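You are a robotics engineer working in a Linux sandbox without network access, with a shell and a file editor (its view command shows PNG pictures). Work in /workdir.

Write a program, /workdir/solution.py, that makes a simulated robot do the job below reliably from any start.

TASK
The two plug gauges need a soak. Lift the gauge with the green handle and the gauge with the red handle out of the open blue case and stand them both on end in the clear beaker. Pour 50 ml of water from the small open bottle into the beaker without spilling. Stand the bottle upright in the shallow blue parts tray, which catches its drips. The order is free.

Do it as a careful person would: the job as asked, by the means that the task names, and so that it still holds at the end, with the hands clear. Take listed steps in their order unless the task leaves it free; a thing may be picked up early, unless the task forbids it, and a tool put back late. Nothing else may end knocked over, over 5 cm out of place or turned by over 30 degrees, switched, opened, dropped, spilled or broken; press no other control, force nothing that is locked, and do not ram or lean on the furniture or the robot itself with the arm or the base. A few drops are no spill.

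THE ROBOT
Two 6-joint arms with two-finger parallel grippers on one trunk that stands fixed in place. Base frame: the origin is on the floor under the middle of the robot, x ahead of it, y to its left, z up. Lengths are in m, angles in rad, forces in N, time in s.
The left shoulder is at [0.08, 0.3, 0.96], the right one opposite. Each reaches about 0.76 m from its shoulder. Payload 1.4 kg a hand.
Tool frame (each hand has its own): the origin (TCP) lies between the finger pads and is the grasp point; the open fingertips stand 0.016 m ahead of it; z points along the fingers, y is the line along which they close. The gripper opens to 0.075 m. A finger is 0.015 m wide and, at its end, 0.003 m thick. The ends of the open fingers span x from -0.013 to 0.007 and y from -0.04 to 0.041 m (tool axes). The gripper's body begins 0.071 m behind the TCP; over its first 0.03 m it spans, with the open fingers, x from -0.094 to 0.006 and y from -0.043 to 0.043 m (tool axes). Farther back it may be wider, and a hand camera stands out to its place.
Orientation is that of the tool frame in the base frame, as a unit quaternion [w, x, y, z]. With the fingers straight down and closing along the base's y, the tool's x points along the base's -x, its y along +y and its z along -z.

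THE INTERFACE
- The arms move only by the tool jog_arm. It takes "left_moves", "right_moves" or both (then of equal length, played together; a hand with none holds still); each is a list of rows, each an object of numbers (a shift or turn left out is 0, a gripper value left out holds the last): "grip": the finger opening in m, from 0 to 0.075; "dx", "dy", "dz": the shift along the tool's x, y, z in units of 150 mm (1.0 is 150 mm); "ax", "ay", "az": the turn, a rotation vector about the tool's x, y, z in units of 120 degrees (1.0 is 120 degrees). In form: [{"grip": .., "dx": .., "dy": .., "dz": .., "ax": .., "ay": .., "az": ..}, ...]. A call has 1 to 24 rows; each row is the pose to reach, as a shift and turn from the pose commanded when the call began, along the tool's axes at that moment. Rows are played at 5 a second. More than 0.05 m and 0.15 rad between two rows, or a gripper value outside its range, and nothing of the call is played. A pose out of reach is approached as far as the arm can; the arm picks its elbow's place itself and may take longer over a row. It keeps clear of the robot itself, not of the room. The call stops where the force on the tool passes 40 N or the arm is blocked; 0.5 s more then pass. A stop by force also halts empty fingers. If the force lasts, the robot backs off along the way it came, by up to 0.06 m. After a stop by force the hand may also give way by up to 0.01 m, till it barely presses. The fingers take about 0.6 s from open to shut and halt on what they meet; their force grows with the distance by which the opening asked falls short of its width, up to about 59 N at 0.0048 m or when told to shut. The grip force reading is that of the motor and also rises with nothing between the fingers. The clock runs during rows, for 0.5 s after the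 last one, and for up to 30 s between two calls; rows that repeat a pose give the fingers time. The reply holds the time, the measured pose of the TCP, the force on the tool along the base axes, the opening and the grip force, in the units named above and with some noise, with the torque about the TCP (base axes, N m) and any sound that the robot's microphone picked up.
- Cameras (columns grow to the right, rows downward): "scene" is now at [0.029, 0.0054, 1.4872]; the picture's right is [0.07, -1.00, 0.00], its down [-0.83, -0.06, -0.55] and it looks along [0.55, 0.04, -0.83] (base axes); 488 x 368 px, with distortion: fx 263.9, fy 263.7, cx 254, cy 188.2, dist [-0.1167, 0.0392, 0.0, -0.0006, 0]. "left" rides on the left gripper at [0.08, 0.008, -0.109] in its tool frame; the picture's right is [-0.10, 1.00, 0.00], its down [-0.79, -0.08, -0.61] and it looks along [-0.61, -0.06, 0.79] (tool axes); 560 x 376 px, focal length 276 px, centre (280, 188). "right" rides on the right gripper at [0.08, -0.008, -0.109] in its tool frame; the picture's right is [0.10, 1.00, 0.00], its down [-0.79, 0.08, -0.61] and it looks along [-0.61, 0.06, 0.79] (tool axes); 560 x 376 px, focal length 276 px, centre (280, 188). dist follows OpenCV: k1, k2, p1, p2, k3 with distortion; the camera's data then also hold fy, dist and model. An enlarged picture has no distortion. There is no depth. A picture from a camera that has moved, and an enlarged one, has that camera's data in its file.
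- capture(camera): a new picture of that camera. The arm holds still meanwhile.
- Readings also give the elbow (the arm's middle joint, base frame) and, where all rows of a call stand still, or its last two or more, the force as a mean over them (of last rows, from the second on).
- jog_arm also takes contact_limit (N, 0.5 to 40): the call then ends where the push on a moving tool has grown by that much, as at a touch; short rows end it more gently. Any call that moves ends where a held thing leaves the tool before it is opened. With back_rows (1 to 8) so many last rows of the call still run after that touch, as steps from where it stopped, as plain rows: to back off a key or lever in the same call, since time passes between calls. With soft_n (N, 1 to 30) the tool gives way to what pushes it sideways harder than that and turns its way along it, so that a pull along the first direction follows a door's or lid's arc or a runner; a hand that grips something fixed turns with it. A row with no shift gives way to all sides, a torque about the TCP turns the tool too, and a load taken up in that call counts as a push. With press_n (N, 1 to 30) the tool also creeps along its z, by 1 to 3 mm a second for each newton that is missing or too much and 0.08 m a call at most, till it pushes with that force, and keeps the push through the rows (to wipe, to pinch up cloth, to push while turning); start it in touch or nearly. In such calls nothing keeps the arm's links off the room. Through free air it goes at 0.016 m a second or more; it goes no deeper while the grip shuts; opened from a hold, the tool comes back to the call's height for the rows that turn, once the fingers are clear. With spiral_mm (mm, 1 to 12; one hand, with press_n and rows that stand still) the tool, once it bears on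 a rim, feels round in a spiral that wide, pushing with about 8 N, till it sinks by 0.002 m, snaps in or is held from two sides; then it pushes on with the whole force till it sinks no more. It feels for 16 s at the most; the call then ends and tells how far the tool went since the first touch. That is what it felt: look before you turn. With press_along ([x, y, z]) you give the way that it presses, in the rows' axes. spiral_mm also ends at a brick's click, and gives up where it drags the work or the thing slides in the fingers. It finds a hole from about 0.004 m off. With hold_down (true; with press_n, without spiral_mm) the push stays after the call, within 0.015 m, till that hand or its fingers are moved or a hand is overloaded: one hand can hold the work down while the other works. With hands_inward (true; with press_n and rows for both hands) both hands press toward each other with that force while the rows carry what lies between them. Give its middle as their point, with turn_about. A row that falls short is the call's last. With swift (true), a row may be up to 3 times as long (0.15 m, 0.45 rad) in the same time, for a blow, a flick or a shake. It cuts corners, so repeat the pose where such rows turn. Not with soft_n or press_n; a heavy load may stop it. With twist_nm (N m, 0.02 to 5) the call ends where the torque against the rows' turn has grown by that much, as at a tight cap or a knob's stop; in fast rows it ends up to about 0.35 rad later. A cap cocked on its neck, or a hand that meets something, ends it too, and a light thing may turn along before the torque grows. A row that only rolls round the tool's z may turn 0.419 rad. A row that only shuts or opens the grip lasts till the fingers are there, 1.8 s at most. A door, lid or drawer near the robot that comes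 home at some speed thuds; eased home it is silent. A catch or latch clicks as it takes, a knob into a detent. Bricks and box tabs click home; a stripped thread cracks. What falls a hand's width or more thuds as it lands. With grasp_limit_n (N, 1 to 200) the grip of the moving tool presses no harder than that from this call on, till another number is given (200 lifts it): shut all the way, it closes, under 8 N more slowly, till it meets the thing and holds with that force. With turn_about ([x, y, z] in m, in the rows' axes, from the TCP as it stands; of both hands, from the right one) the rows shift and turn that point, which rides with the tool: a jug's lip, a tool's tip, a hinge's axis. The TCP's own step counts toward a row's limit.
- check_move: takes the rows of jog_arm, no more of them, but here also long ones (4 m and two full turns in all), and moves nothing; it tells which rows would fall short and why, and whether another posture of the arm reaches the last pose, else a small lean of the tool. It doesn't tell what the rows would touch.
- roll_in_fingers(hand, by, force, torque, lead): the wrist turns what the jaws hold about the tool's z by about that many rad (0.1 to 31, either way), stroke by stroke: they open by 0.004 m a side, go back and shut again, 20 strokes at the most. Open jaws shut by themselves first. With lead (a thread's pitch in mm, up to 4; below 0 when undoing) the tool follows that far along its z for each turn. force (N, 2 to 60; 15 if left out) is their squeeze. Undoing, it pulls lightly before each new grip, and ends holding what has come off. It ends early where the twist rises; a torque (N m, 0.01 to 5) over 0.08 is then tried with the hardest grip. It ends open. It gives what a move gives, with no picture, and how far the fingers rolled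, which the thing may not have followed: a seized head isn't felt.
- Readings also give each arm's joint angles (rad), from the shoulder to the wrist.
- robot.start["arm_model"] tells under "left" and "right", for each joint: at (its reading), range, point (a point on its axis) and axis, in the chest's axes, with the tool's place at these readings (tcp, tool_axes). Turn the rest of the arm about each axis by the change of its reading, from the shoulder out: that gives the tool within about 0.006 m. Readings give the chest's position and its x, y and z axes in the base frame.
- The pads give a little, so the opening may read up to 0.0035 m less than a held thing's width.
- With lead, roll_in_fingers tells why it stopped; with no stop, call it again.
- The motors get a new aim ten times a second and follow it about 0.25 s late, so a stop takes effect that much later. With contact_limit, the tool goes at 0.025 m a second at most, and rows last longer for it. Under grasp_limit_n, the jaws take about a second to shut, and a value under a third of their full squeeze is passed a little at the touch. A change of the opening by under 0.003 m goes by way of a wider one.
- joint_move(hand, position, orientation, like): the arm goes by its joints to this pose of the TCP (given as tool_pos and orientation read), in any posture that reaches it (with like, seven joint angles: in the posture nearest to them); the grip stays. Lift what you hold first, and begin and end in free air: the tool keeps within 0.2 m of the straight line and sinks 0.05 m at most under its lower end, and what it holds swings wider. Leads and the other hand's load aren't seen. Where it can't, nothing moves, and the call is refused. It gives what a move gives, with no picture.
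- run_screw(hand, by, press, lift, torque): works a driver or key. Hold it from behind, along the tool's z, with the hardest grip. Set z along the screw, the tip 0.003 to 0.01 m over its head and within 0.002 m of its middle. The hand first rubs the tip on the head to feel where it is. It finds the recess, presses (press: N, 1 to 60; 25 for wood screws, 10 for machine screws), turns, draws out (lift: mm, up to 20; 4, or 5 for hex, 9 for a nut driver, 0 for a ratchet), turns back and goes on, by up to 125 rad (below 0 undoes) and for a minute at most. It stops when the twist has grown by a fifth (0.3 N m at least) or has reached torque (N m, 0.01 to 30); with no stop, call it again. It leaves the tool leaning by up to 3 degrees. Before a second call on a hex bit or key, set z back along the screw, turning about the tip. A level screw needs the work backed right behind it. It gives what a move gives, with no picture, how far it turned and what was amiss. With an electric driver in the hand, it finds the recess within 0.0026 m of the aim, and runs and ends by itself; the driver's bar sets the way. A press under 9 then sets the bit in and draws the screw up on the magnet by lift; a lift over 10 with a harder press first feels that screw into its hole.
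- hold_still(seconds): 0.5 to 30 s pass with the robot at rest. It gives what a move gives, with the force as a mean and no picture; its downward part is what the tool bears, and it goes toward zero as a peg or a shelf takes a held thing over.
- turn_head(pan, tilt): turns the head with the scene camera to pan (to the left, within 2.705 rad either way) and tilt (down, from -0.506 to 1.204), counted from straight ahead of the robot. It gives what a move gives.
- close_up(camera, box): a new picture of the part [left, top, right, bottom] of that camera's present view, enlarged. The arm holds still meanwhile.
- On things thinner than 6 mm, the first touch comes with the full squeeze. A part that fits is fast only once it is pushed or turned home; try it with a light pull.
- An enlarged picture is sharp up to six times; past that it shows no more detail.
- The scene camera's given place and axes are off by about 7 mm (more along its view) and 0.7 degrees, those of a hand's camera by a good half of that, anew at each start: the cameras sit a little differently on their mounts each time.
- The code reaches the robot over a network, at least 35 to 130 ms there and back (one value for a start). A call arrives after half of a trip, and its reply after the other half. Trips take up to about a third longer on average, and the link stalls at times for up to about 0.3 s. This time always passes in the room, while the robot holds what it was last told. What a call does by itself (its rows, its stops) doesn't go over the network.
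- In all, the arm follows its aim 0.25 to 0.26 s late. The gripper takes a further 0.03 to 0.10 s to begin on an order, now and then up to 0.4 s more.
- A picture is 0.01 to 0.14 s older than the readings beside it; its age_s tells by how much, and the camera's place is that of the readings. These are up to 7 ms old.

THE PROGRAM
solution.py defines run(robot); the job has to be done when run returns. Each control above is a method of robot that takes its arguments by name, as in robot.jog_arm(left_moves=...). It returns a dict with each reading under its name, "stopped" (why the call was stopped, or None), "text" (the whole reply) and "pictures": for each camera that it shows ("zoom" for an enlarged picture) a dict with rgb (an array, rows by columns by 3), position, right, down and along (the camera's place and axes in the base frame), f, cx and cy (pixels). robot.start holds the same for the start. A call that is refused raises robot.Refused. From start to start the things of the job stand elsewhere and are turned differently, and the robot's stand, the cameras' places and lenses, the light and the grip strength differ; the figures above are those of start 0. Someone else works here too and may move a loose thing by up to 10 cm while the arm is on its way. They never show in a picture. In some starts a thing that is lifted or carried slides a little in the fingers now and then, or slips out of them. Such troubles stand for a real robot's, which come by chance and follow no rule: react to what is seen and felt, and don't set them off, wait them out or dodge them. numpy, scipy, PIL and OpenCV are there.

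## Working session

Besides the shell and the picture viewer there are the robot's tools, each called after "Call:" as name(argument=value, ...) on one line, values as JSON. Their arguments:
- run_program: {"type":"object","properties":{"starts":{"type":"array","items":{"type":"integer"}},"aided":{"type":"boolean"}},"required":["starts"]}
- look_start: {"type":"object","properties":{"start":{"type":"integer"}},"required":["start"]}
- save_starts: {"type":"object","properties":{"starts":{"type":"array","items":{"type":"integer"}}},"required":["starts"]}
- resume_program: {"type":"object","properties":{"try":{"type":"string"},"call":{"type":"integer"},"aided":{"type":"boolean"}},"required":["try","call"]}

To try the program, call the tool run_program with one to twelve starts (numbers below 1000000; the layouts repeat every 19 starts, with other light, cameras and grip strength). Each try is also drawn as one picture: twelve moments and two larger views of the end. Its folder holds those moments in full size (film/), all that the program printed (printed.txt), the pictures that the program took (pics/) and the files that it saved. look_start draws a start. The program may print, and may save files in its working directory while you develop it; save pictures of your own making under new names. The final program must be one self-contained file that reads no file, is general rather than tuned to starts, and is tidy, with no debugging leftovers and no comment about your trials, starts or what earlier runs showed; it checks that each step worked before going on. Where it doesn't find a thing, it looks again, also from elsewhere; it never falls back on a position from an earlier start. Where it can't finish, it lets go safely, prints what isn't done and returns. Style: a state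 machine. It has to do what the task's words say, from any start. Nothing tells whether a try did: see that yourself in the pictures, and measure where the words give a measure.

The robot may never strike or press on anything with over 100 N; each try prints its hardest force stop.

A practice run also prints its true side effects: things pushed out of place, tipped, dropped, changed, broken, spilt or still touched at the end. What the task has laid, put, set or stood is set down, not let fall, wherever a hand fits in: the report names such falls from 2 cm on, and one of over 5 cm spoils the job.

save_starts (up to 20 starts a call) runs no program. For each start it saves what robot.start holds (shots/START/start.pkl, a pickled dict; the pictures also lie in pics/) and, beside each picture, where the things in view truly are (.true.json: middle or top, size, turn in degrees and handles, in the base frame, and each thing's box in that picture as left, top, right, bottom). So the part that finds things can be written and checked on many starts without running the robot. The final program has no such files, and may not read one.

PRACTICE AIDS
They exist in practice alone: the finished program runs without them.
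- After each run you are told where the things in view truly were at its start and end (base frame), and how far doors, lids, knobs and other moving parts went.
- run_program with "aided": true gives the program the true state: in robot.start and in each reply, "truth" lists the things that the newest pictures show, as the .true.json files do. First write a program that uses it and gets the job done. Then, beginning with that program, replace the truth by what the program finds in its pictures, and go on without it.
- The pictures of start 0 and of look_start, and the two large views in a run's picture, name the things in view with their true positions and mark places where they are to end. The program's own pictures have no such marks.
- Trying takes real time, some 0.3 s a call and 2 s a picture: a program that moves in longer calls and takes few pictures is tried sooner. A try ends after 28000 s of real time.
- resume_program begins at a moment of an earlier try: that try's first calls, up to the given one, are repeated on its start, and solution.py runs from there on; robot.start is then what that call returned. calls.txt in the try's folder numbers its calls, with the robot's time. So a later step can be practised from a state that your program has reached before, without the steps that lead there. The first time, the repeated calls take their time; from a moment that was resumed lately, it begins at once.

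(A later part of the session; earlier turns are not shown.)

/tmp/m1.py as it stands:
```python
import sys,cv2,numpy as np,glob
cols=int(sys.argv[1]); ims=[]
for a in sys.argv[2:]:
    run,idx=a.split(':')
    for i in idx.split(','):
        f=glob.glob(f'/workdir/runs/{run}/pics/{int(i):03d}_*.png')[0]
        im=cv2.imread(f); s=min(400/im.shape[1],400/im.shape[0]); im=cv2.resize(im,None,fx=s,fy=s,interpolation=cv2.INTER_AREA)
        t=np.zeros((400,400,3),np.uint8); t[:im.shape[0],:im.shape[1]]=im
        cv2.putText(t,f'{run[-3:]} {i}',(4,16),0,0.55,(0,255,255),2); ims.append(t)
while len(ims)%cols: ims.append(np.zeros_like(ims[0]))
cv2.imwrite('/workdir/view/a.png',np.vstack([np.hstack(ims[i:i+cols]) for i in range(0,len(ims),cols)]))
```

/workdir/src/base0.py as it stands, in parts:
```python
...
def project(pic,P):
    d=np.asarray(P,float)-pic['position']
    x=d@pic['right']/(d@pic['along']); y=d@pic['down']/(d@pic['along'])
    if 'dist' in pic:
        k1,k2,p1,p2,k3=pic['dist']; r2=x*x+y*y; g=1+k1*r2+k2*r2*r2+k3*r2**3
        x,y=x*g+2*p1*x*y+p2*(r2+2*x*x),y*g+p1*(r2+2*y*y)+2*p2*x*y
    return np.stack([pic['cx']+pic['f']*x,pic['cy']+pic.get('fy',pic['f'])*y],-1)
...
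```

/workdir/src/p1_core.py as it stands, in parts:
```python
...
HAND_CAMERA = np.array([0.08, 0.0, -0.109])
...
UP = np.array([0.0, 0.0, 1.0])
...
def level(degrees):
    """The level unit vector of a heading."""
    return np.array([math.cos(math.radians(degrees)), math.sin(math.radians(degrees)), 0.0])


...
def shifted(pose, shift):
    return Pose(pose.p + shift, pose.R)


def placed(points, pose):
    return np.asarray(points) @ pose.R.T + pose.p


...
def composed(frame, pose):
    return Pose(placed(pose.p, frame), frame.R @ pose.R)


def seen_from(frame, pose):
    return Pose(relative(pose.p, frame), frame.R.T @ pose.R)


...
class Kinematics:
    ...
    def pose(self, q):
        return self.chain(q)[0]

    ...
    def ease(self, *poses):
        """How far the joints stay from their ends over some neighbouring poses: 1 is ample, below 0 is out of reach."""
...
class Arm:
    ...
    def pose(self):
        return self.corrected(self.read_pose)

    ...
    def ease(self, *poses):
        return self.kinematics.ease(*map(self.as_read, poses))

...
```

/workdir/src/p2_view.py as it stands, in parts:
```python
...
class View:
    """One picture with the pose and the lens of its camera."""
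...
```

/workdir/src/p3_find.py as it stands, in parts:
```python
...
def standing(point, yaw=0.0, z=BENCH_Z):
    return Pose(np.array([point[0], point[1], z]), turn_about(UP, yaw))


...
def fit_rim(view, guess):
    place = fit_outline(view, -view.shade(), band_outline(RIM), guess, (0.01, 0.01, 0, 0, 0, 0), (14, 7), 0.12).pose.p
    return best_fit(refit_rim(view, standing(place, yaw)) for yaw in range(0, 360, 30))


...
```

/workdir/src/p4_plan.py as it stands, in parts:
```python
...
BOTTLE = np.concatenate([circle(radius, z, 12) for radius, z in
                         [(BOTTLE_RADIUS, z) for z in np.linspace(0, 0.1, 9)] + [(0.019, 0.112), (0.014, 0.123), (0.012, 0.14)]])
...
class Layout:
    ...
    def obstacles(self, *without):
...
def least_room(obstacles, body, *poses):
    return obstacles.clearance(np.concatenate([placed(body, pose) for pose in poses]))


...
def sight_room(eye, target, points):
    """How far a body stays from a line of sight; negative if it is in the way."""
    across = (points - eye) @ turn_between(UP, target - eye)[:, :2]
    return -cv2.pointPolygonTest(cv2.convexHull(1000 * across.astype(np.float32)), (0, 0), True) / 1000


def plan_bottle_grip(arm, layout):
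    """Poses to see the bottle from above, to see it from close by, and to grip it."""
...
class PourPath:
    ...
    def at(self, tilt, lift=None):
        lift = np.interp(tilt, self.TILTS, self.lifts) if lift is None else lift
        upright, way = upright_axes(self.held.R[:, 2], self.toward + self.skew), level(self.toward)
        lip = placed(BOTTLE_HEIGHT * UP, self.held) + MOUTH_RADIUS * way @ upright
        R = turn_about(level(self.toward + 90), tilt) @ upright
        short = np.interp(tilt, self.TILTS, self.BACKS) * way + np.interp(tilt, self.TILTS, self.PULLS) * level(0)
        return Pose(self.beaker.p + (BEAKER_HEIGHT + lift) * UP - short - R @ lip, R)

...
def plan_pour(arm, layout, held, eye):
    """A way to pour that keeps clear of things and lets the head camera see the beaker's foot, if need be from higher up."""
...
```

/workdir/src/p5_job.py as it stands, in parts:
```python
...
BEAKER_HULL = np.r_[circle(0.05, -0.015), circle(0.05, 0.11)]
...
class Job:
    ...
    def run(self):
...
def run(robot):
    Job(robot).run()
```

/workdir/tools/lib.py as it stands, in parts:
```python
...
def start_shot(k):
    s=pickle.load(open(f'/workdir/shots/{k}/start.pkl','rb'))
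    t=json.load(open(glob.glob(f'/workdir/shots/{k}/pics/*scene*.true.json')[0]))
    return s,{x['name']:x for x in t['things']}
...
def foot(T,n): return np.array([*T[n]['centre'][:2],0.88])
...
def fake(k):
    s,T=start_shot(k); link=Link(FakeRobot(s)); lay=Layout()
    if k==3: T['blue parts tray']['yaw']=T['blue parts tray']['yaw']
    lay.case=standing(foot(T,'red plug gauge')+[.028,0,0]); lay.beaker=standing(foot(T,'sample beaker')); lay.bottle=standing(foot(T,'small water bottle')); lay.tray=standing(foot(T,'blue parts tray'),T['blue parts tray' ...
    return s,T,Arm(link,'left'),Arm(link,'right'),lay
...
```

View /workdir/view/a.png

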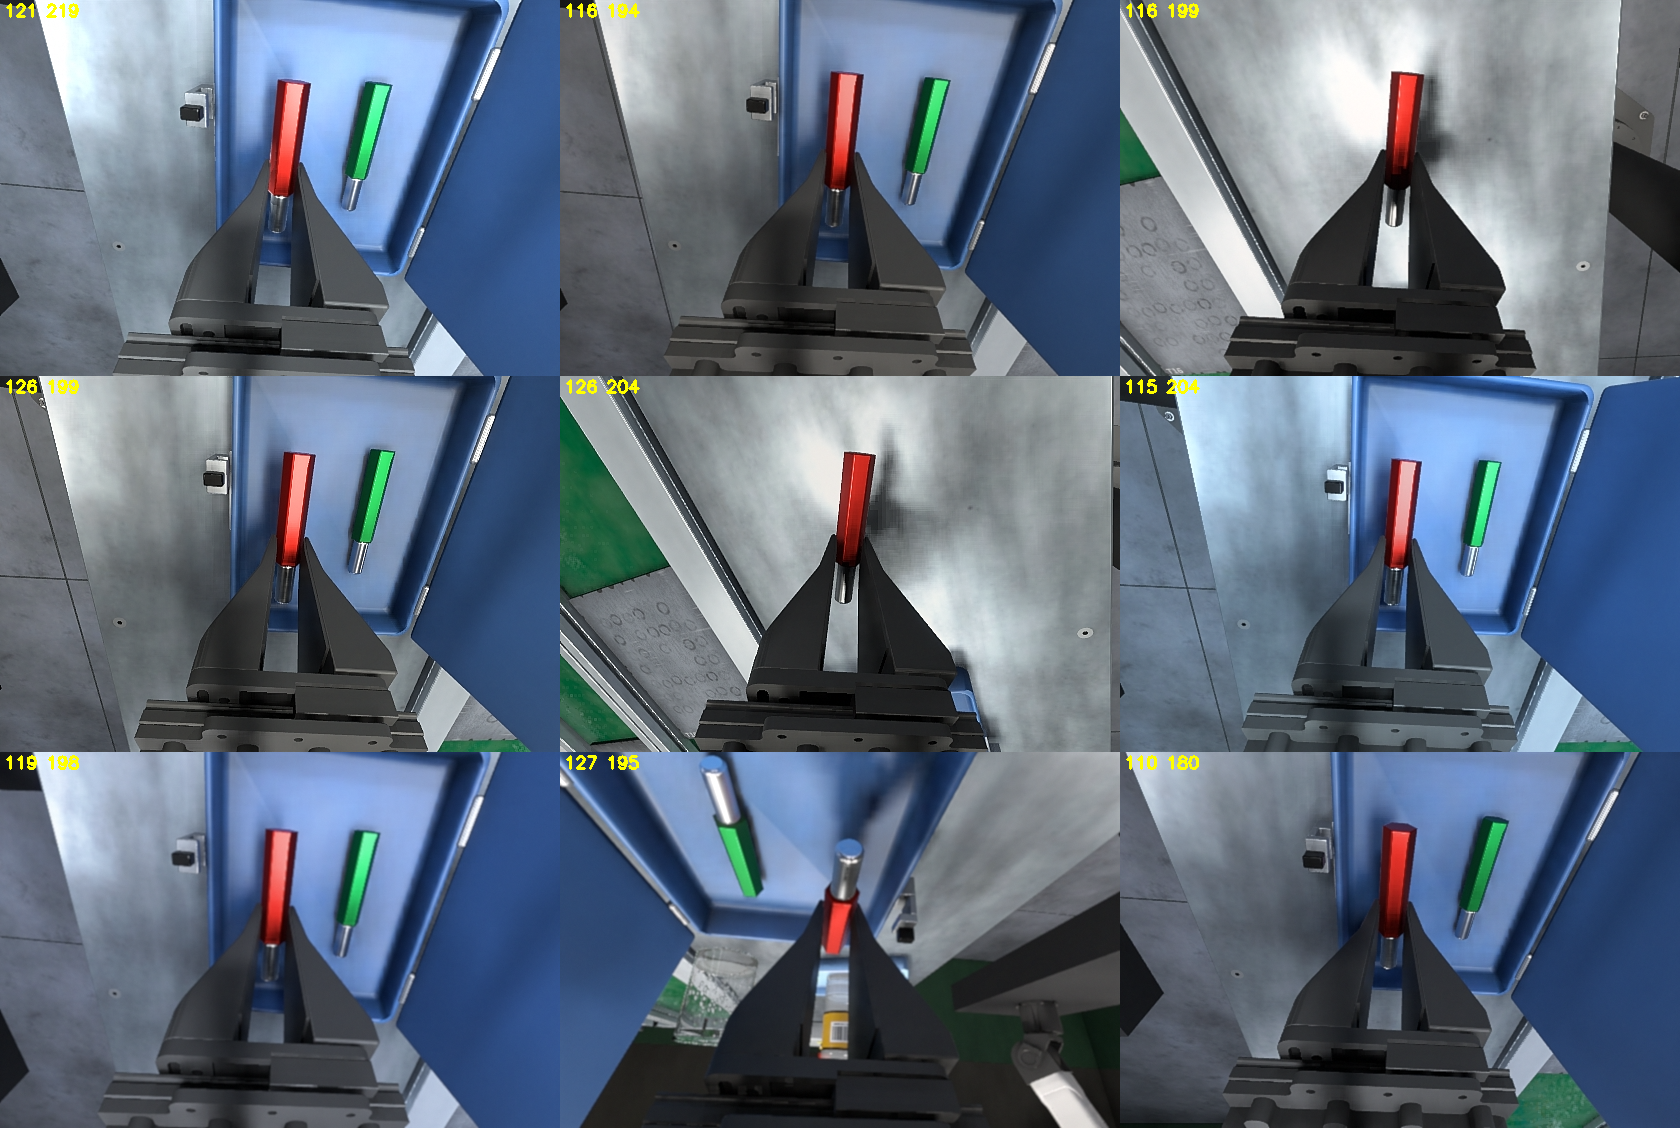

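```bash
cd /workdir && python - <<'E'
import glob,re,numpy as np
sh=[];gaps=[]
for f in sorted(glob.glob('runs/0*/log.txt')):
    if not 26<=int(f[5:8])<=34: continue
    st=''
    for l in open(f):
        if '==' in l: st=l.split('==')[1].split()[0]
        m=re.search(r'squeeze right ([\d.]+)',l)
        if m: gaps.append(float(m.group(1)))
        m=re.search(r'fit_held_gauge \[([^\]]*)\] ([\d.]+)deg ([\d.]+).* lean (\d+) .* z \[([\d.]+), ([\d.]+)\]',l)
        if m:
            s=float(m.group(3)); sh.append(s); span=float(m.group(6))-float(m.group(5))
            if s<0.45 or (int(m.group(4))>70 and span>0.034): print(f[5:17],st,l[:185].strip())
print(len(sh),np.percentile(sh,[0,1,2,5,10,50])); print(np.unique(np.round(gaps,4),return_counts=True))
E
cat /tmp/b1.py; python /tmp/b1.py 044_start110 044_start113 044_start114 044_start115 044_start116 044_start117 044_start119 044_start123 044_start126 044_start127
```

```text
026_start27/ lay_gauge [135 433s] fit_held_gauge [-2.1  0.   0.5] 0.1deg 0.42 end [49.5 -0.8  9.1] slant 0 est-true [12.6 -4.6 -0.2] lean 90 true tilt 10 z [1.009, 1.029] at [   6.7 -322.1]
027_start10/ aim_gauge [36 133s] fit_held_gauge [-0.5  0.  -0.3] 0.4deg 0.41 end [-2.1 -0.5  8.5] slant 30 est-true [-10.7  12.7  17.1] lean 12 true tilt 98 z [0.983, 1.065] at [14.1 -8.2]
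027_start10/ aim_gauge [40 138s] fit_held_gauge [-0.  -0.   0.3] 0.6deg 0.40 end [-2.1 -0.4  8.4] slant 30 est-true [-0.5 -0.3  0.8] lean 11 true tilt 98 z [0.996, 1.079] at [3.1 5.8]
028_start37/ aim_gauge [97 279s] fit_held_gauge [ 0.  -0.  -0.7] 0.1deg 0.38 end [-3.3 -1.   7.4] slant 34 est-true [-1.5 -1.7 -1.2] lean 12 true tilt 101 z [1.0, 1.083] at [7.6 7.9]
029_start44/ grip_gauge [74 194s] fit_held_gauge [9.4 0.  2.1] 1.1deg 0.12 end [-41.2   2.7  17. ] slant -12 est-true [-11.   -2.   29.9] lean 90 true tilt 17 z [0.889, 0.912] at [  24.7 -152.6]
029_start54/ grip_gauge [112 334s] fit_held_gauge [10.9 -0.   0.2] 1.6deg 0.34 end [-24.1  -0.5   9. ] slant 0 est-true [-31.9  20.5  26.5] lean 90 true tilt 29 z [0.88, 0.91] at [-114.6 -494.6]
029_start55/ aim_gauge [95 272s] fit_held_gauge [-1.5  0.  -0.8] 0.2deg 0.38 end [-1.1 -0.2  8.8] slant 34 est-true [-13.3  -5.3   5.6] lean 12 true tilt 103 z [0.995, 1.077] at [21.1  9. ]
030_start1/l grip_gauge [59 239s] fit_held_gauge [ 9.4 -0.  -0.3] 0.0deg 0.40 end [-10.   -0.3  10.3] slant -12 est-true [16.8 -7.8  0.3] lean 91 true tilt 89 z [0.917, 0.931] at [  25.7 -254. ]
030_start16/ grip_gauge [38 146s] fit_held_gauge [ 9.2 -0.   1.3] 2.0deg 0.30 end [-26.7   2.3  13.9] slant -12 est-true [-5.1  3.2  0.7] lean 90 true tilt 89 z [0.919, 0.933] at [ -56.6 -215.6]
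030_start6/l grip_gauge [58 243s] fit_held_gauge [-6.4 -0.   0.9] 0.3deg 0.69 end [-24.4   1.    7.1] slant 0 est-true [ 1.  21.1 -7.6] lean 91 true tilt 112 z [0.914, 0.954] at [  25.7 -190.6]
030_start7/l grip_gauge [15 50s] fit_held_gauge [ 4.2  0.  -3.1] 1.8deg 0.30 end [40.3  3.9 18. ] slant -12 est-true [-24.5   3.   31.9] lean 89 true tilt 115 z [0.88, 0.906] at [ -10.  -184.8]
030_start7/l grip_gauge [26 95s] fit_held_gauge [17.4 -0.  -0.3] 1.4deg 0.34 end [-33.4   0.3  15.4] slant -12 est-true [-15.1  -2.9   5.6] lean 90 true tilt 151 z [0.911, 0.931] at [  -0.  -187.8]
030_start7/l grip_gauge [56 212s] fit_held_gauge [12.8 -0.  -0.2] 0.8deg 0.23 end [-37.9   0.1  16.3] slant -12 est-true [-8.8 33.9 -8.7] lean 90 true tilt 150 z [0.914, 0.957] at [ -48.  -221.8]
030_start7/l grip_gauge [99 360s] fit_held_gauge [-25.  -0.  -1.] 1.2deg 0.17 end [34.7  1.5  0.8] slant 12 est-true [-2.9  0.8 -8.3] lean 90 true tilt 146 z [0.912, 0.957] at [ -23.  -192.8]
030_start7/l grip_gauge [109 401s] fit_held_gauge [ 6.8 -0.  -0.4] 0.9deg 0.44 end [-29.1  -0.   14.4] slant -12 est-true [-16.6  -7.8   3.7] lean 90 true tilt 29 z [0.907, 0.928] at [ -52.  -398.8]
031_start16/ grip_gauge [47 220s] fit_held_gauge [3.8 0.  0.8] 2.1deg 0.76 end [ 23.6  -0.6 -12.6] slant 20 est-true [-8.9 -0.4 -5.4] lean 71 true tilt 74 z [0.928, 0.97] at [ -30.6 -150.6]
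031_start6/l grip_gauge [25 110s] fit_held_gauge [ 5.2 -0.  -0.4] 1.0deg 0.50 end [35.7  0.9 23. ] slant -32 est-true [ 0.4 -1.9 -1.4] lean 110 true tilt 36 z [0.929, 0.972] at [  27.7 -192.6]
031_start7/l grip_gauge [49 221s] fit_held_gauge [3.1 0.  1.3] 0.5deg 0.47 end [-29.3   2.3  24. ] slant -30 est-true [-11.5  10.   -2.4] lean 108 true tilt 36 z [0.921, 0.962] at [ -21.  -218.8]
032_start44/ lay_gauge [77 212s] fit_held_gauge [-0.2 -0.   1.1] 0.3deg 0.45 end [42.  -1.5 18.9] slant -12 est-true [-7.3 -5.2 10.6] lean 90 true tilt 22 z [0.91, 0.953] at [  39.7 -384.6]
032_start54/ grip_gauge [133 401s] fit_held_gauge [ 5.2  0.  -0.5] 1.0deg 0.39 end [-29.8  -0.9   9.8] slant 0 est-true [-13.   -6.7  -0.8] lean 90 true tilt 18 z [0.916, 0.935] at [ -10.6 -189.6]
032_start58/ grip_gauge [122 374s] fit_held_gauge [ 3.3 -0.   0.5] 0.5deg 0.30 end [-47.1   0.3  18.8] slant -12 est-true [17.   5.3 -0.6] lean 90 true tilt 7 z [0.914, 0.932] at [  79.7 -245. ]
553 [0.12   0.3208 0.4    0.47   0.53   0.72  ]
(array([0.    , 0.0001, 0.0002, 0.0003, 0.0004, 0.0034, 0.0117, 0.0119,
       0.012 , 0.0121, 0.0122, 0.0123, 0.0124, 0.0127, 0.0128, 0.0129,
       0.013 , 0.0131, 0.0132, 0.0133, 0.0134, 0.0135, 0.0136, 0.0137,
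       0.0138, 0.0139, 0.014 , 0.0141, 0.0142]), array([ 5,  1,  2,  1,  1,  1,  1,  4,  3,  3,  4,  3,  2,  1,  2,  1,  1,
        6, 10, 15, 19, 38, 43, 46, 43, 19,  7,  4,  4]))
exec(open('/workdir/tools/lib.py').read())
ims=[]
for run in sys.argv[1:]:
    f=sorted(glob.glob(f'/workdir/runs/{run}/pics/*.png'))[-1]
    a=cv2.imread(f); cv2.putText(a,run+' '+os.path.basename(f),(4,14),0,.5,(0,255,255),1); ims.append(a)
mont('/workdir/view/a.png',ims,4,1)
```

View /workdir/view/a.png

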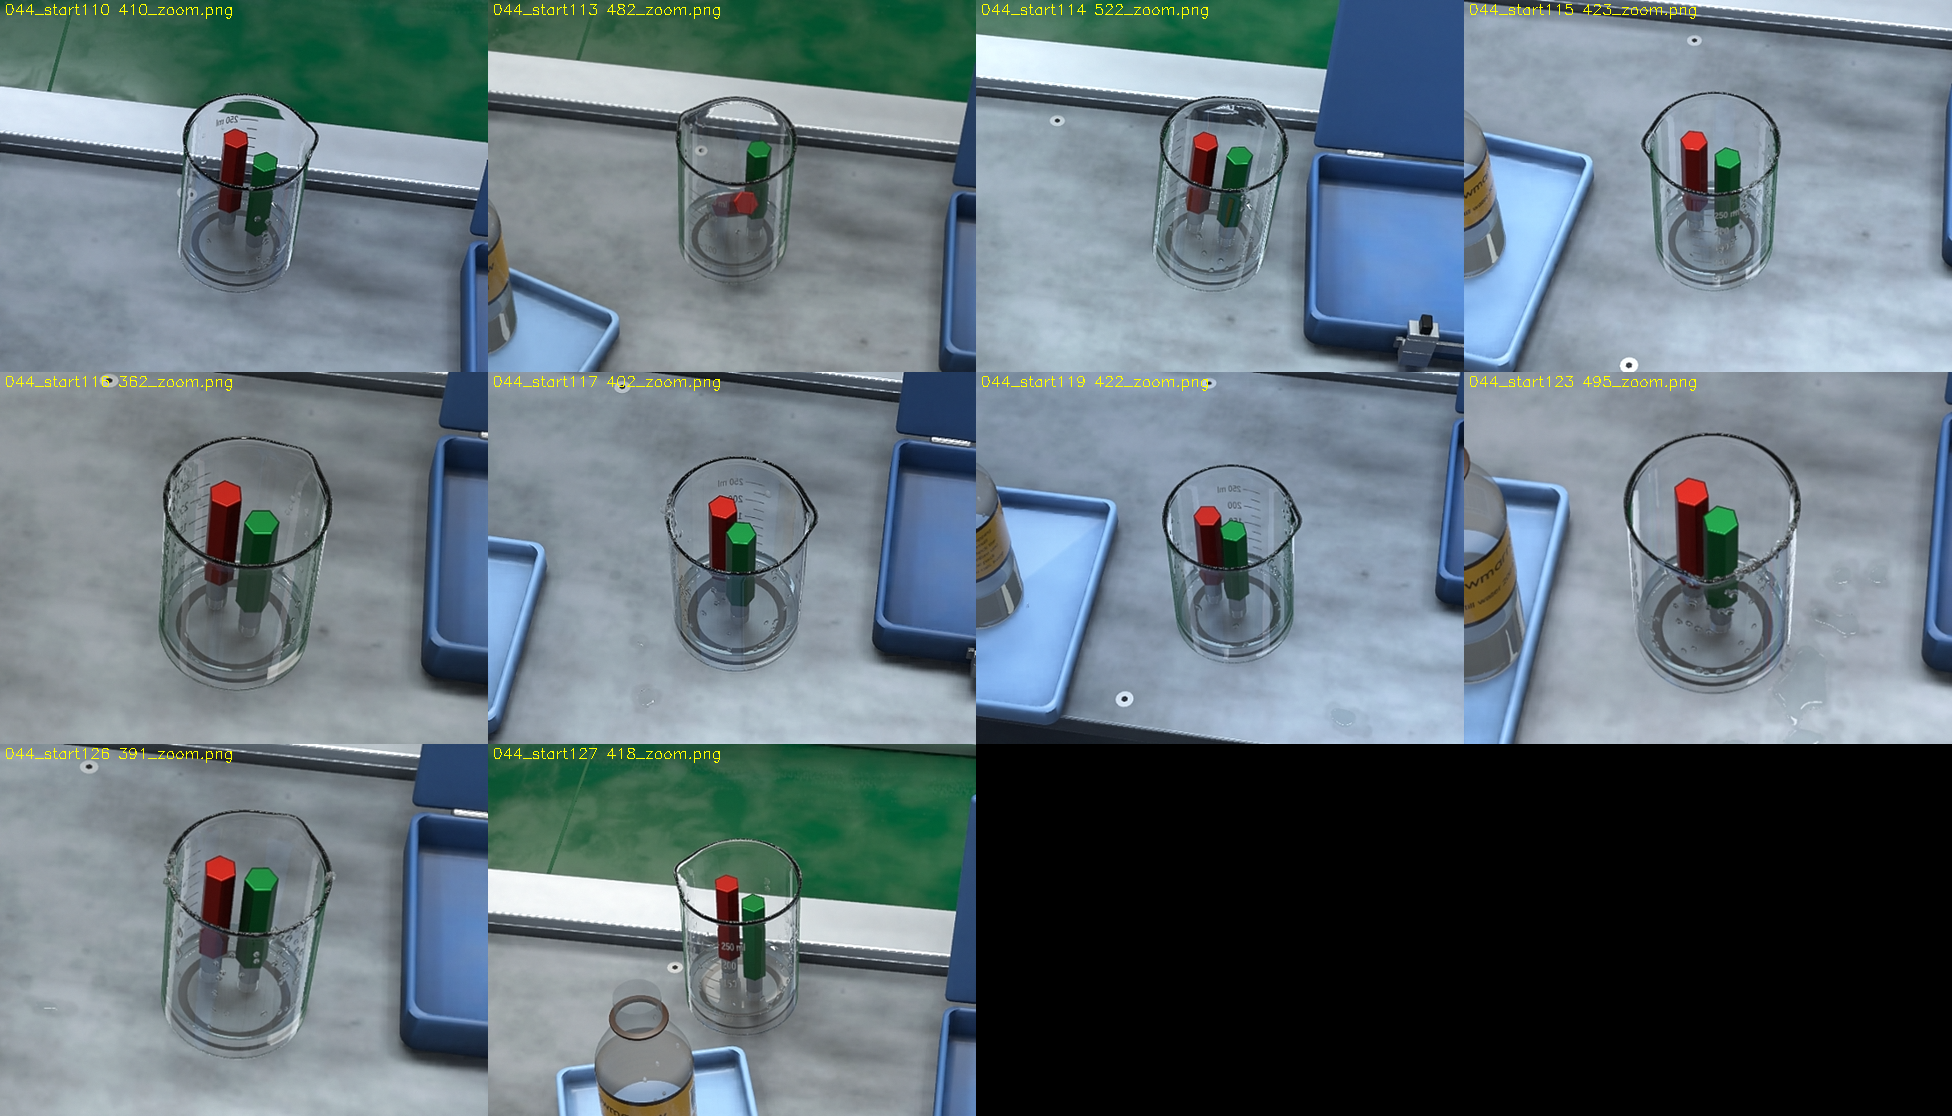

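```bash
cd /workdir && ls runs/044_start113/pics/*.png | xargs -n1 basename | sed 's/.png//' | awk -F_ '$1>240' | tr '\n' ' '; echo; echo; ls runs/044_start123/pics/*.png | xargs -n1 basename | sed 's/.png//' | awk -F_ '$1>30 && $1<200' | tr '\n' ' '
```

```text
243_right 247_right 248_scene 264_scene 265_zoom 266_zoom 267_zoom 268_scene 269_zoom 270_zoom 272_scene 275_right 280_right 293_right 296_scene 297_left 298_zoom 299_zoom 300_left 301_zoom 302_zoom 306_right 307_scene 308_zoom 309_zoom 312_right 313_scene 314_zoom 315_zoom 318_scene 319_zoom 320_zoom 334_scene 335_zoom 336_zoom 337_zoom 338_scene 339_zoom 341_scene 343_right 348_right 362_right 368_scene 369_zoom 370_zoom 371_zoom 372_scene 373_zoom 375_scene 377_right 380_right 394_right 399_right 400_scene 416_scene 417_zoom 418_zoom 419_zoom 420_scene 421_zoom 423_scene 426_right 428_right 440_right 442_scene 443_left 444_zoom 445_zoom 446_left 447_zoom 448_zoom 452_right 453_scene 454_zoom 455_zoom 458_right 459_scene 460_zoom 461_zoom 464_scene 465_zoom 466_zoom 479_scene 480_zoom 481_zoom 482_zoom 

032_left 037_left 042_scene 043_left 048_left 049_zoom 054_scene 055_zoom 057_zoom 060_scene 061_left 064_left 065_zoom 070_scene 071_zoom 073_zoom 076_scene 077_left 079_left 080_zoom 081_left 087_scene 088_zoom 089_left 092_zoom 093_left 097_zoom 098_left 102_zoom 103_left 106_zoom 107_left 111_zoom 112_left 115_zoom 116_left 120_zoom 121_left 124_zoom 125_left 129_zoom 130_left 133_zoom 134_left 138_zoom 140_zoom 142_zoom 143_left 147_zoom 149_zoom 151_zoom 152_left 155_zoom 158_zoom 160_zoom 162_zoom 164_zoom 166_zoom 167_left 171_zoom 173_zoom 175_zoom 177_zoom 179_zoom 181_zoom 186_scene 187_zoom 189_zoom 191_left 192_scene 195_left 196_scene 
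```

```bash
cd /workdir && python /tmp/m1.py 5 044_start113:319,320,337,421,461,465,466,482 044_start123:049,065,080,088,129,133,138,147,155,171,189,143
```

```text
(no output)
```

View /workdir/view/a.png

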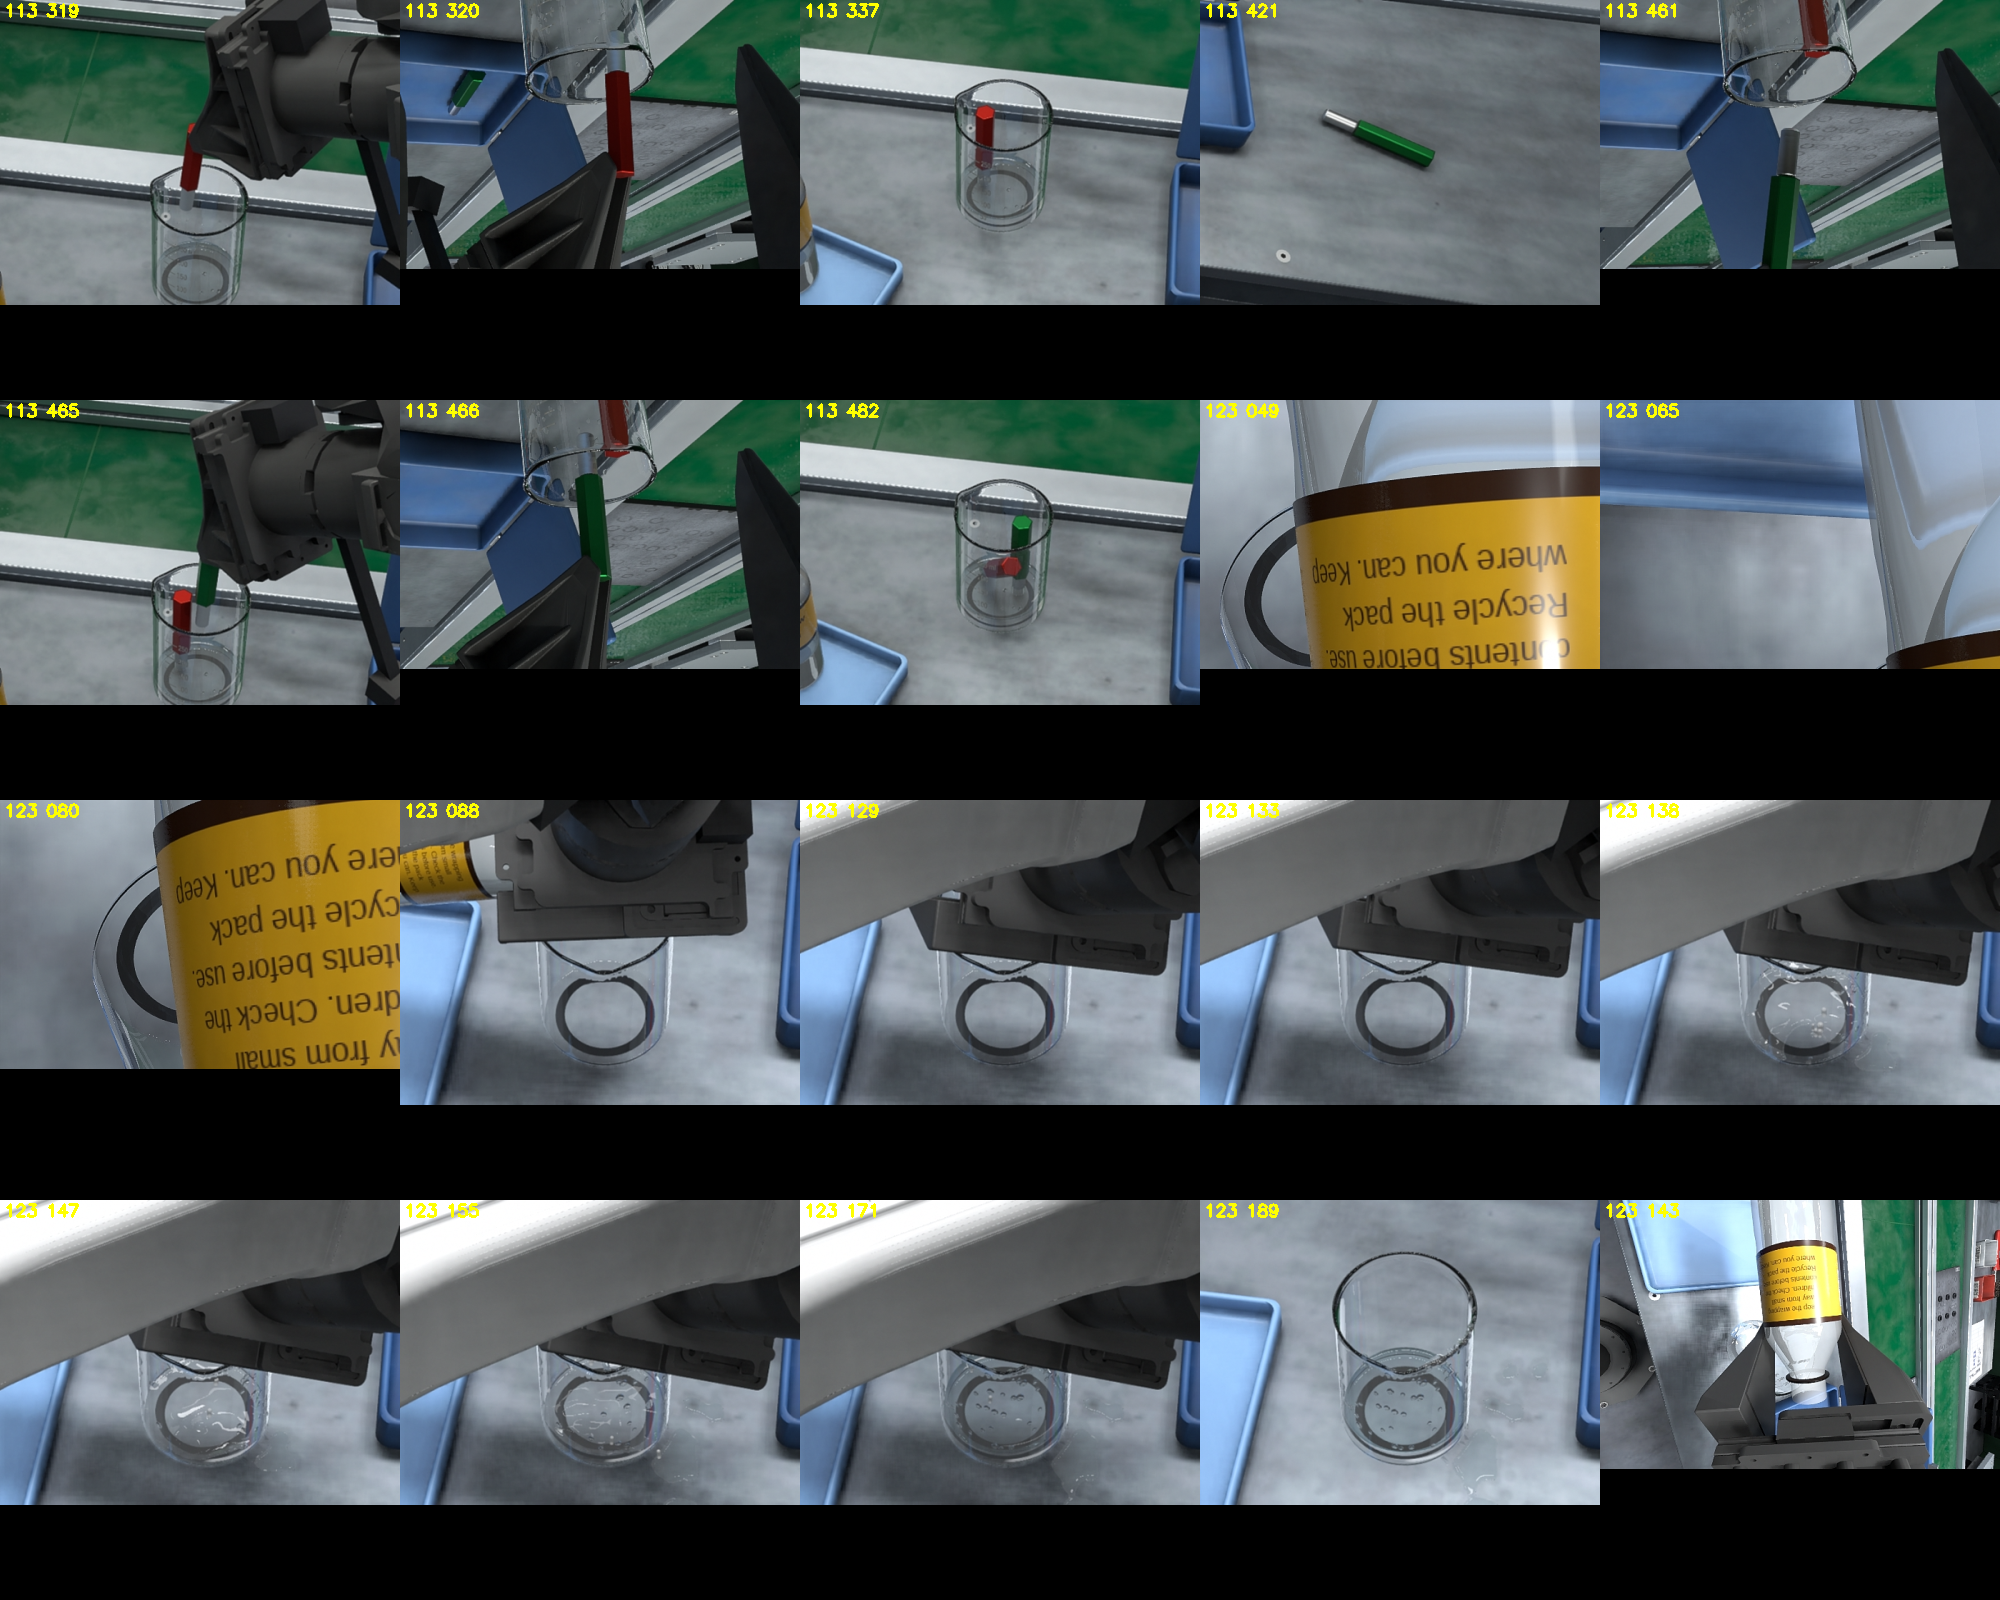

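```bash
cd /workdir && cat runs/044_start113/pics/482_zoom.json; cat > /tmp/k1.py <<'E'
import sys; sys.path.insert(0,'/workdir/tools')
from lib import *
from multiprocessing import Pool
def pic(f):
    j=json.load(open(f[:-4]+'.json')); j['rgb']=cv2.imread(f)[...,::-1]; return j
def one(run):
    k=int(run.split('start')[1]); s,T=start_shot(k%19); b=standing(foot(T,'sample beaker'))
    P=sorted(glob.glob(f'/workdir/runs/{run}/pics/*_zoom.png')); out=[]; last=None
    for f in P:
        v=View(pic(f))
        if v.pose.p[2]<1.4: continue
        px=v.project(placed(BEAKER_HULL,b)); c=(px.max(0)+px.min(0))/2-v.size/2; h=np.ptp(px[:,1])/v.size[1]
        if np.abs(c).max()>35 or h<0.55: continue
        n=int(os.path.basename(f)[:3])
        if 30<n<150: continue
        r=fit_rim(v,b if last is None else last)
        if r.share<0.5: continue
        last=r.pose; p=np.round((r.pose.p-b.p)[:2]*1000,1)
        if out and np.abs(out[-1][1]-p).max()<0.5 and n-out[-1][0]<6: continue
        out.append((n,p))
    return run+' '+' '.join(f'{n}:{np.round(p-out[0][1],1)}' for n,p in out)
if __name__=='__main__':
    for l in Pool(3).map(one,sys.argv[1:]): print(l)
E
nproc; time python /tmp/k1.py 044_start{110,113,114,115,116,117,119,123,126,127}
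```

```text
{"position": [0.0337, 0.0122, 1.4937], "right": [0.1509, -0.9885, 0.0], "down": [-0.7742, -0.1182, -0.6218], "along": [0.6147, 0.0938, -0.7831], "f": 1249.9, "cx": 213.7, "cy": 279.9, "age_s": 0.033}2
044_start110 17:[0. 0.] 154:[-0.1  0.1] 258:[-0.1  0.1] 300:[-0.1  0.1] 408:[-0.3  0. ]
044_start113 17:[0. 0.] 151:[ 0.  -0.1] 175:[ 0.  -0.1] 215:[0. 0.] 265:[0. 0.] 335:[-3.8  0.1] 369:[-3.8  0.1] 417:[-3.8  0.1] 480:[-9.4  2.9]
044_start114 17:[0. 0.] 153:[0.1 0. ] 178:[0.1 0. ] 206:[0.1 0. ] 260:[0.1 0. ] 298:[0.1 0. ] 367:[0.1 0. ] 399:[0. 0.] 439:[0. 0.] 520:[ 2.2 -1.9]
044_start115 17:[0. 0.] 171:[0.  0.1] 249:[0.  0.2] 315:[-0.4  0.3] 421:[-1.2 -0.1]
044_start116 17:[0. 0.] 170:[0. 0.] 266:[0.  0.2] 360:[-2.1  0.5]
044_start117 
044_start119 17:[0. 0.] 151:[0.1 0. ] 176:[ 0.  -0.1] 274:[ 0.1 -0.1] 301:[0.  0.1] 356:[ 0.1 -0.1] 420:[-3.2  1.1]
044_start123 17:[0. 0.] 187:[0. 0.] 217:[0.1 0. ] 318:[0.1 0. ] 390:[0. 0.] 429:[0. 0.] 493:[-2.   0.3]
044_start126 17:[0. 0.] 169:[0.1 0. ] 282:[0.1 0. ] 389:[ 3.5 -2.7]
044_start127 17:[0. 0.] 170:[0.3 0. ] 267:[0.3 0.1] 314:[0.4 0. ] 417:[ 0.7 -1.6]
real	0m24.634s
user	0m46.782s
sys	0m0.326s
```

```bash
cd /workdir && sed -n '/^def fake/,$p' tools/lib.py | cut -c1-200; sed -n '/^def ring_scores/,/^def spot_beakers/p;/^def spot_near_beaker/,/^def fit_near_gauge/p' src/p3_find.py; A=""; for s in 110 113 114 115 116 117 119 121 126 127; do n=$(ls runs/044_start$s/pics/*_zoom.png | xargs -n1 basename | awk -F_ '$1>30' | head -1 | cut -c1-3); A="$A 044_start$s:$n"; done; python /tmp/m1.py 5 $A
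```

```text
def fake(k):
    s,T=start_shot(k); link=Link(FakeRobot(s)); lay=Layout()
    if k==3: T['blue parts tray']['yaw']=T['blue parts tray']['yaw']
    lay.case=standing(foot(T,'red plug gauge')+[.028,0,0]); lay.beaker=standing(foot(T,'sample beaker')); lay.bottle=standing(foot(T,'small water bottle')); lay.tray=standing(foot(T,'blue parts tray')
    return s,T,Arm(link,'left'),Arm(link,'right'),lay
def hp(R): return f"{heading_of(R[:,2]):.0f}/{-math.degrees(math.asin(R[2,2])):.0f}"
def hv(s):
    v=View(s['pic']); tool=tool_of(s); err=Pose(*s['error']); true=Pose(tool.p+err.p,err.R@tool.R)
    v.pose=composed(true,shifted(seen_from(tool,v.pose),s['misfit'])); return v,true
def lay_of(s):
    lay=Layout()
    for k,p in s['lay'].items(): setattr(lay,k,p and Pose(*p))
    return lay
def ring_scores(view, band, places, widest=0.008):
    """How well a dark band shows where `places` puts the points of a beaker, for each of its many choices."""
    inner, outer, height = band
    size = view.pixel_size(np.median(places(height * UP[None]), axis=0)[0])
    dark = cv2.GaussianBlur(view.dark_lines(widest / size), (0, 0), 0.0009 / size)
    on, *off = (view.sample(dark, places(circle((inner + outer) / 2 + beside, height))).mean(axis=1)
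                for beside in (0, -0.007, 0.007))
    return on - np.mean(off, axis=0)


def spot_beakers(view):
def spot_near_beaker(view, guess, band, widest, degrees):
    """The guess swung about a hand's camera, by some degrees at most, till a band of the beaker meets the picture's."""
    angles = np.radians(np.linspace(-degrees, degrees, 111))
    swings = Rotation.from_rotvec([view.pose.R @ (a, b, 0) for a in angles for b in angles]).as_matrix()
    eye = view.pose.p
    scores = ring_scores(view, band, lambda points: eye + (placed(points, guess) - eye) @ swings.transpose(0, 2, 1), widest)
    swing = swings[np.argmax(scores)]
    return Pose(eye + swing @ (guess.p - eye), swing @ guess.R)


def fit_near_rim(view, guess):
    """The beaker in the view of a hand that looks at its mouth from the side."""
    dark = view.dark_lines(0.003 / view.pixel_size(guess.p))
    return fit_outline(view, dark, rim_outline(0.0008), guess, (0.015, 0.015, 0.015, 0.04, 0.04, 0.2), (20, 10, 6, 4, 4), 0.1)


def fit_near_foot(view, guess):
    """The dry beaker in a hand's view. Seen flatly through the glass, its foot ring seems a little smaller."""
    scale = min(1 - 0.0026 * (angle_between(view.pose.p - guess.p, guess.R[:, 2]) - 43), 1)
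    outline = band_outline(np.multiply(FOOT_RING, scale))
    return fit_outline(view, -view.shade(1.0), outline, guess, (0.015, 0.015, 0.015, 0.05, 0.05, 0), (10, 6, 4, 4), 0.08)


def fit_near_gauge(view, colour, guess, within):
```

View /workdir/view/a.png

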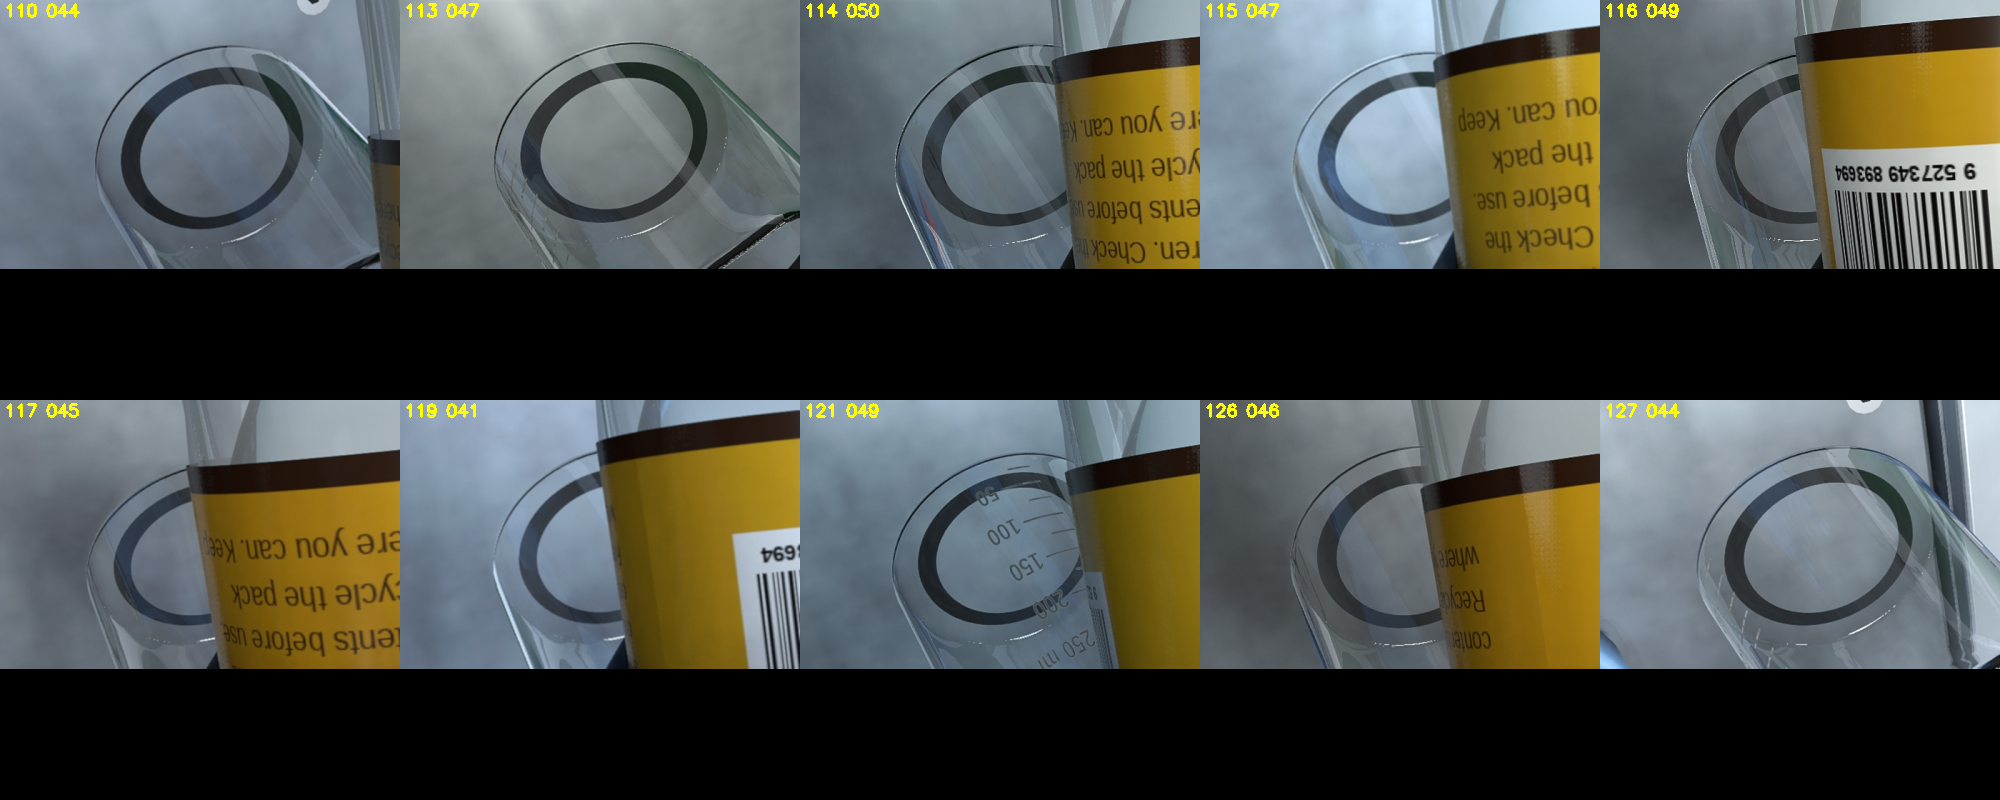

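```bash
cd /workdir && cat > /tmp/k2.py <<'E'
import sys; sys.path.insert(0,'/workdir/tools')
from lib import *
for k in range(19):
    s,T,L,Rr,lay=fake(k); eye=np.array([0.0337,0.0122,1.4937])
    high,near,grip=plan_bottle_grip(L,lay); held=seen_from(grip,lay.bottle); lay.bottle=None
    path=plan_pour(L,lay,held,eye); out=f'{k} {lay.beaker.p[:2]} {path.toward} {path.skew} rise {path.beaker.p[2]-.88:.2f} lift90 {path.lifts[6]:.3f}'
    ob=lay.obstacles()
    for aside in (0,.015,.03,.045,.06):
        pose=shifted(path.at(55),aside*(level(path.toward+90)+0.3*UP))
        sight=sight_room(placed(HAND_CAMERA,pose),lay.beaker.p,placed(BOTTLE,composed(pose,held)))
        out+=f' | {1000*sight:.0f} r{1000*least_room(ob,path.body,pose):.0f} e{L.ease(pose):.1f}'
    print(out)
E
python /tmp/k2.py
```

```text
0 [ 0.528 -0.005] -115 38 rise 0.00 lift90 0.025 | 20 r34 e1.0 | 27 r35 e0.7 | 34 r40 e-1.0 | 41 r46 e-1.0 | 47 r54 e-1.0
1 [0.46  0.067] -100 30 rise 0.00 lift90 0.025 | 9 r31 e1.0 | 17 r34 e1.0 | 24 r37 e1.0 | 31 r43 e1.0 | 37 r50 e1.0
2 [0.474 0.017] -110 30 rise 0.00 lift90 0.025 | 10 r36 e1.0 | 17 r38 e1.0 | 24 r42 e1.0 | 30 r47 e0.8 | 36 r55 e0.3
3 [0.418 0.053] -95 30 rise 0.00 lift90 0.025 | 9 r30 e1.0 | 16 r34 e1.0 | 23 r37 e1.0 | 30 r42 e1.0 | 37 r50 e1.0
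4 [0.61  0.029] -110 53 rise 0.00 lift90 0.030 | 39 r33 e0.8 | 45 r36 e0.3 | 52 r41 e-1.0 | 58 r48 e-1.0 | 64 r57 e-1.0
5 [0.44  0.096] -90 30 rise 0.00 lift90 0.025 | 9 r32 e1.0 | 16 r34 e1.0 | 23 r37 e1.0 | 30 r43 e1.0 | 37 r50 e1.0
6 [ 0.464 -0.003] -110 30 rise 0.00 lift90 0.025 | 10 r36 e1.0 | 17 r38 e1.0 | 24 r42 e0.9 | 30 r47 e0.6 | 37 r55 e-1.0
7 [0.514 0.028] -110 30 rise 0.00 lift90 0.025 | 10 r35 e1.0 | 17 r38 e0.7 | 24 r42 e-1.0 | 30 r47 e-1.0 | 37 r55 e-1.0
8 [0.43  0.063] -100 30 rise 0.00 lift90 0.025 | 9 r31 e1.0 | 16 r34 e1.0 | 23 r37 e1.0 | 30 r43 e1.0 | 37 r50 e1.0
9 [0.414 0.074] -95 30 rise 0.00 lift90 0.025 | 9 r31 e1.0 | 16 r34 e1.0 | 23 r37 e1.0 | 30 r42 e1.0 | 37 r50 e1.0
10 [0.574 0.095] -95 53 rise 0.00 lift90 0.029 | 38 r34 e1.0 | 45 r37 e1.0 | 51 r42 e1.0 | 57 r49 e1.0 | 63 r58 e0.9
11 [ 0.531 -0.01 ] -115 38 rise 0.00 lift90 0.025 | 19 r34 e1.0 | 26 r36 e0.8 | 33 r40 e0.3 | 40 r46 e-1.0 | 46 r54 e-1.0
12 [0.475 0.012] -110 30 rise 0.00 lift90 0.025 | 10 r35 e1.0 | 17 r37 e1.0 | 24 r41 e0.9 | 31 r46 e0.5 | 37 r54 e-1.0
13 [0.601 0.108] -95 53 rise 0.00 lift90 0.029 | 38 r34 e1.0 | 44 r37 e1.0 | 51 r42 e1.0 | 58 r49 e0.8 | 64 r58 e0.3
14 [0.515 0.001] -110 38 rise 0.00 lift90 0.025 | 20 r34 e1.0 | 27 r36 e1.0 | 34 r40 e0.7 | 40 r46 e-1.0 | 47 r54 e-1.0
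15 [0.531 0.013] -110 38 rise 0.00 lift90 0.025 | 20 r34 e1.0 | 27 r36 e0.9 | 34 r40 e0.5 | 40 r46 e-1.0 | 46 r54 e-1.0
16 [ 0.554 -0.009] -115 45 rise 0.00 lift90 0.027 | 28 r33 e1.0 | 35 r36 e0.8 | 42 r40 e0.1 | 48 r47 e-1.0 | 55 r55 e-1.0
17 [0.552 0.027] -110 38 rise 0.00 lift90 0.025 | 20 r34 e1.0 | 26 r36 e0.7 | 33 r40 e-1.0 | 40 r46 e-1.0 | 47 r54 e-1.0
18 [0.552 0.065] -105 38 rise 0.00 lift90 0.026 | 20 r35 e1.0 | 27 r36 e0.9 | 34 r40 e0.4 | 41 r46 e-1.0 | 47 r54 e-1.0
```

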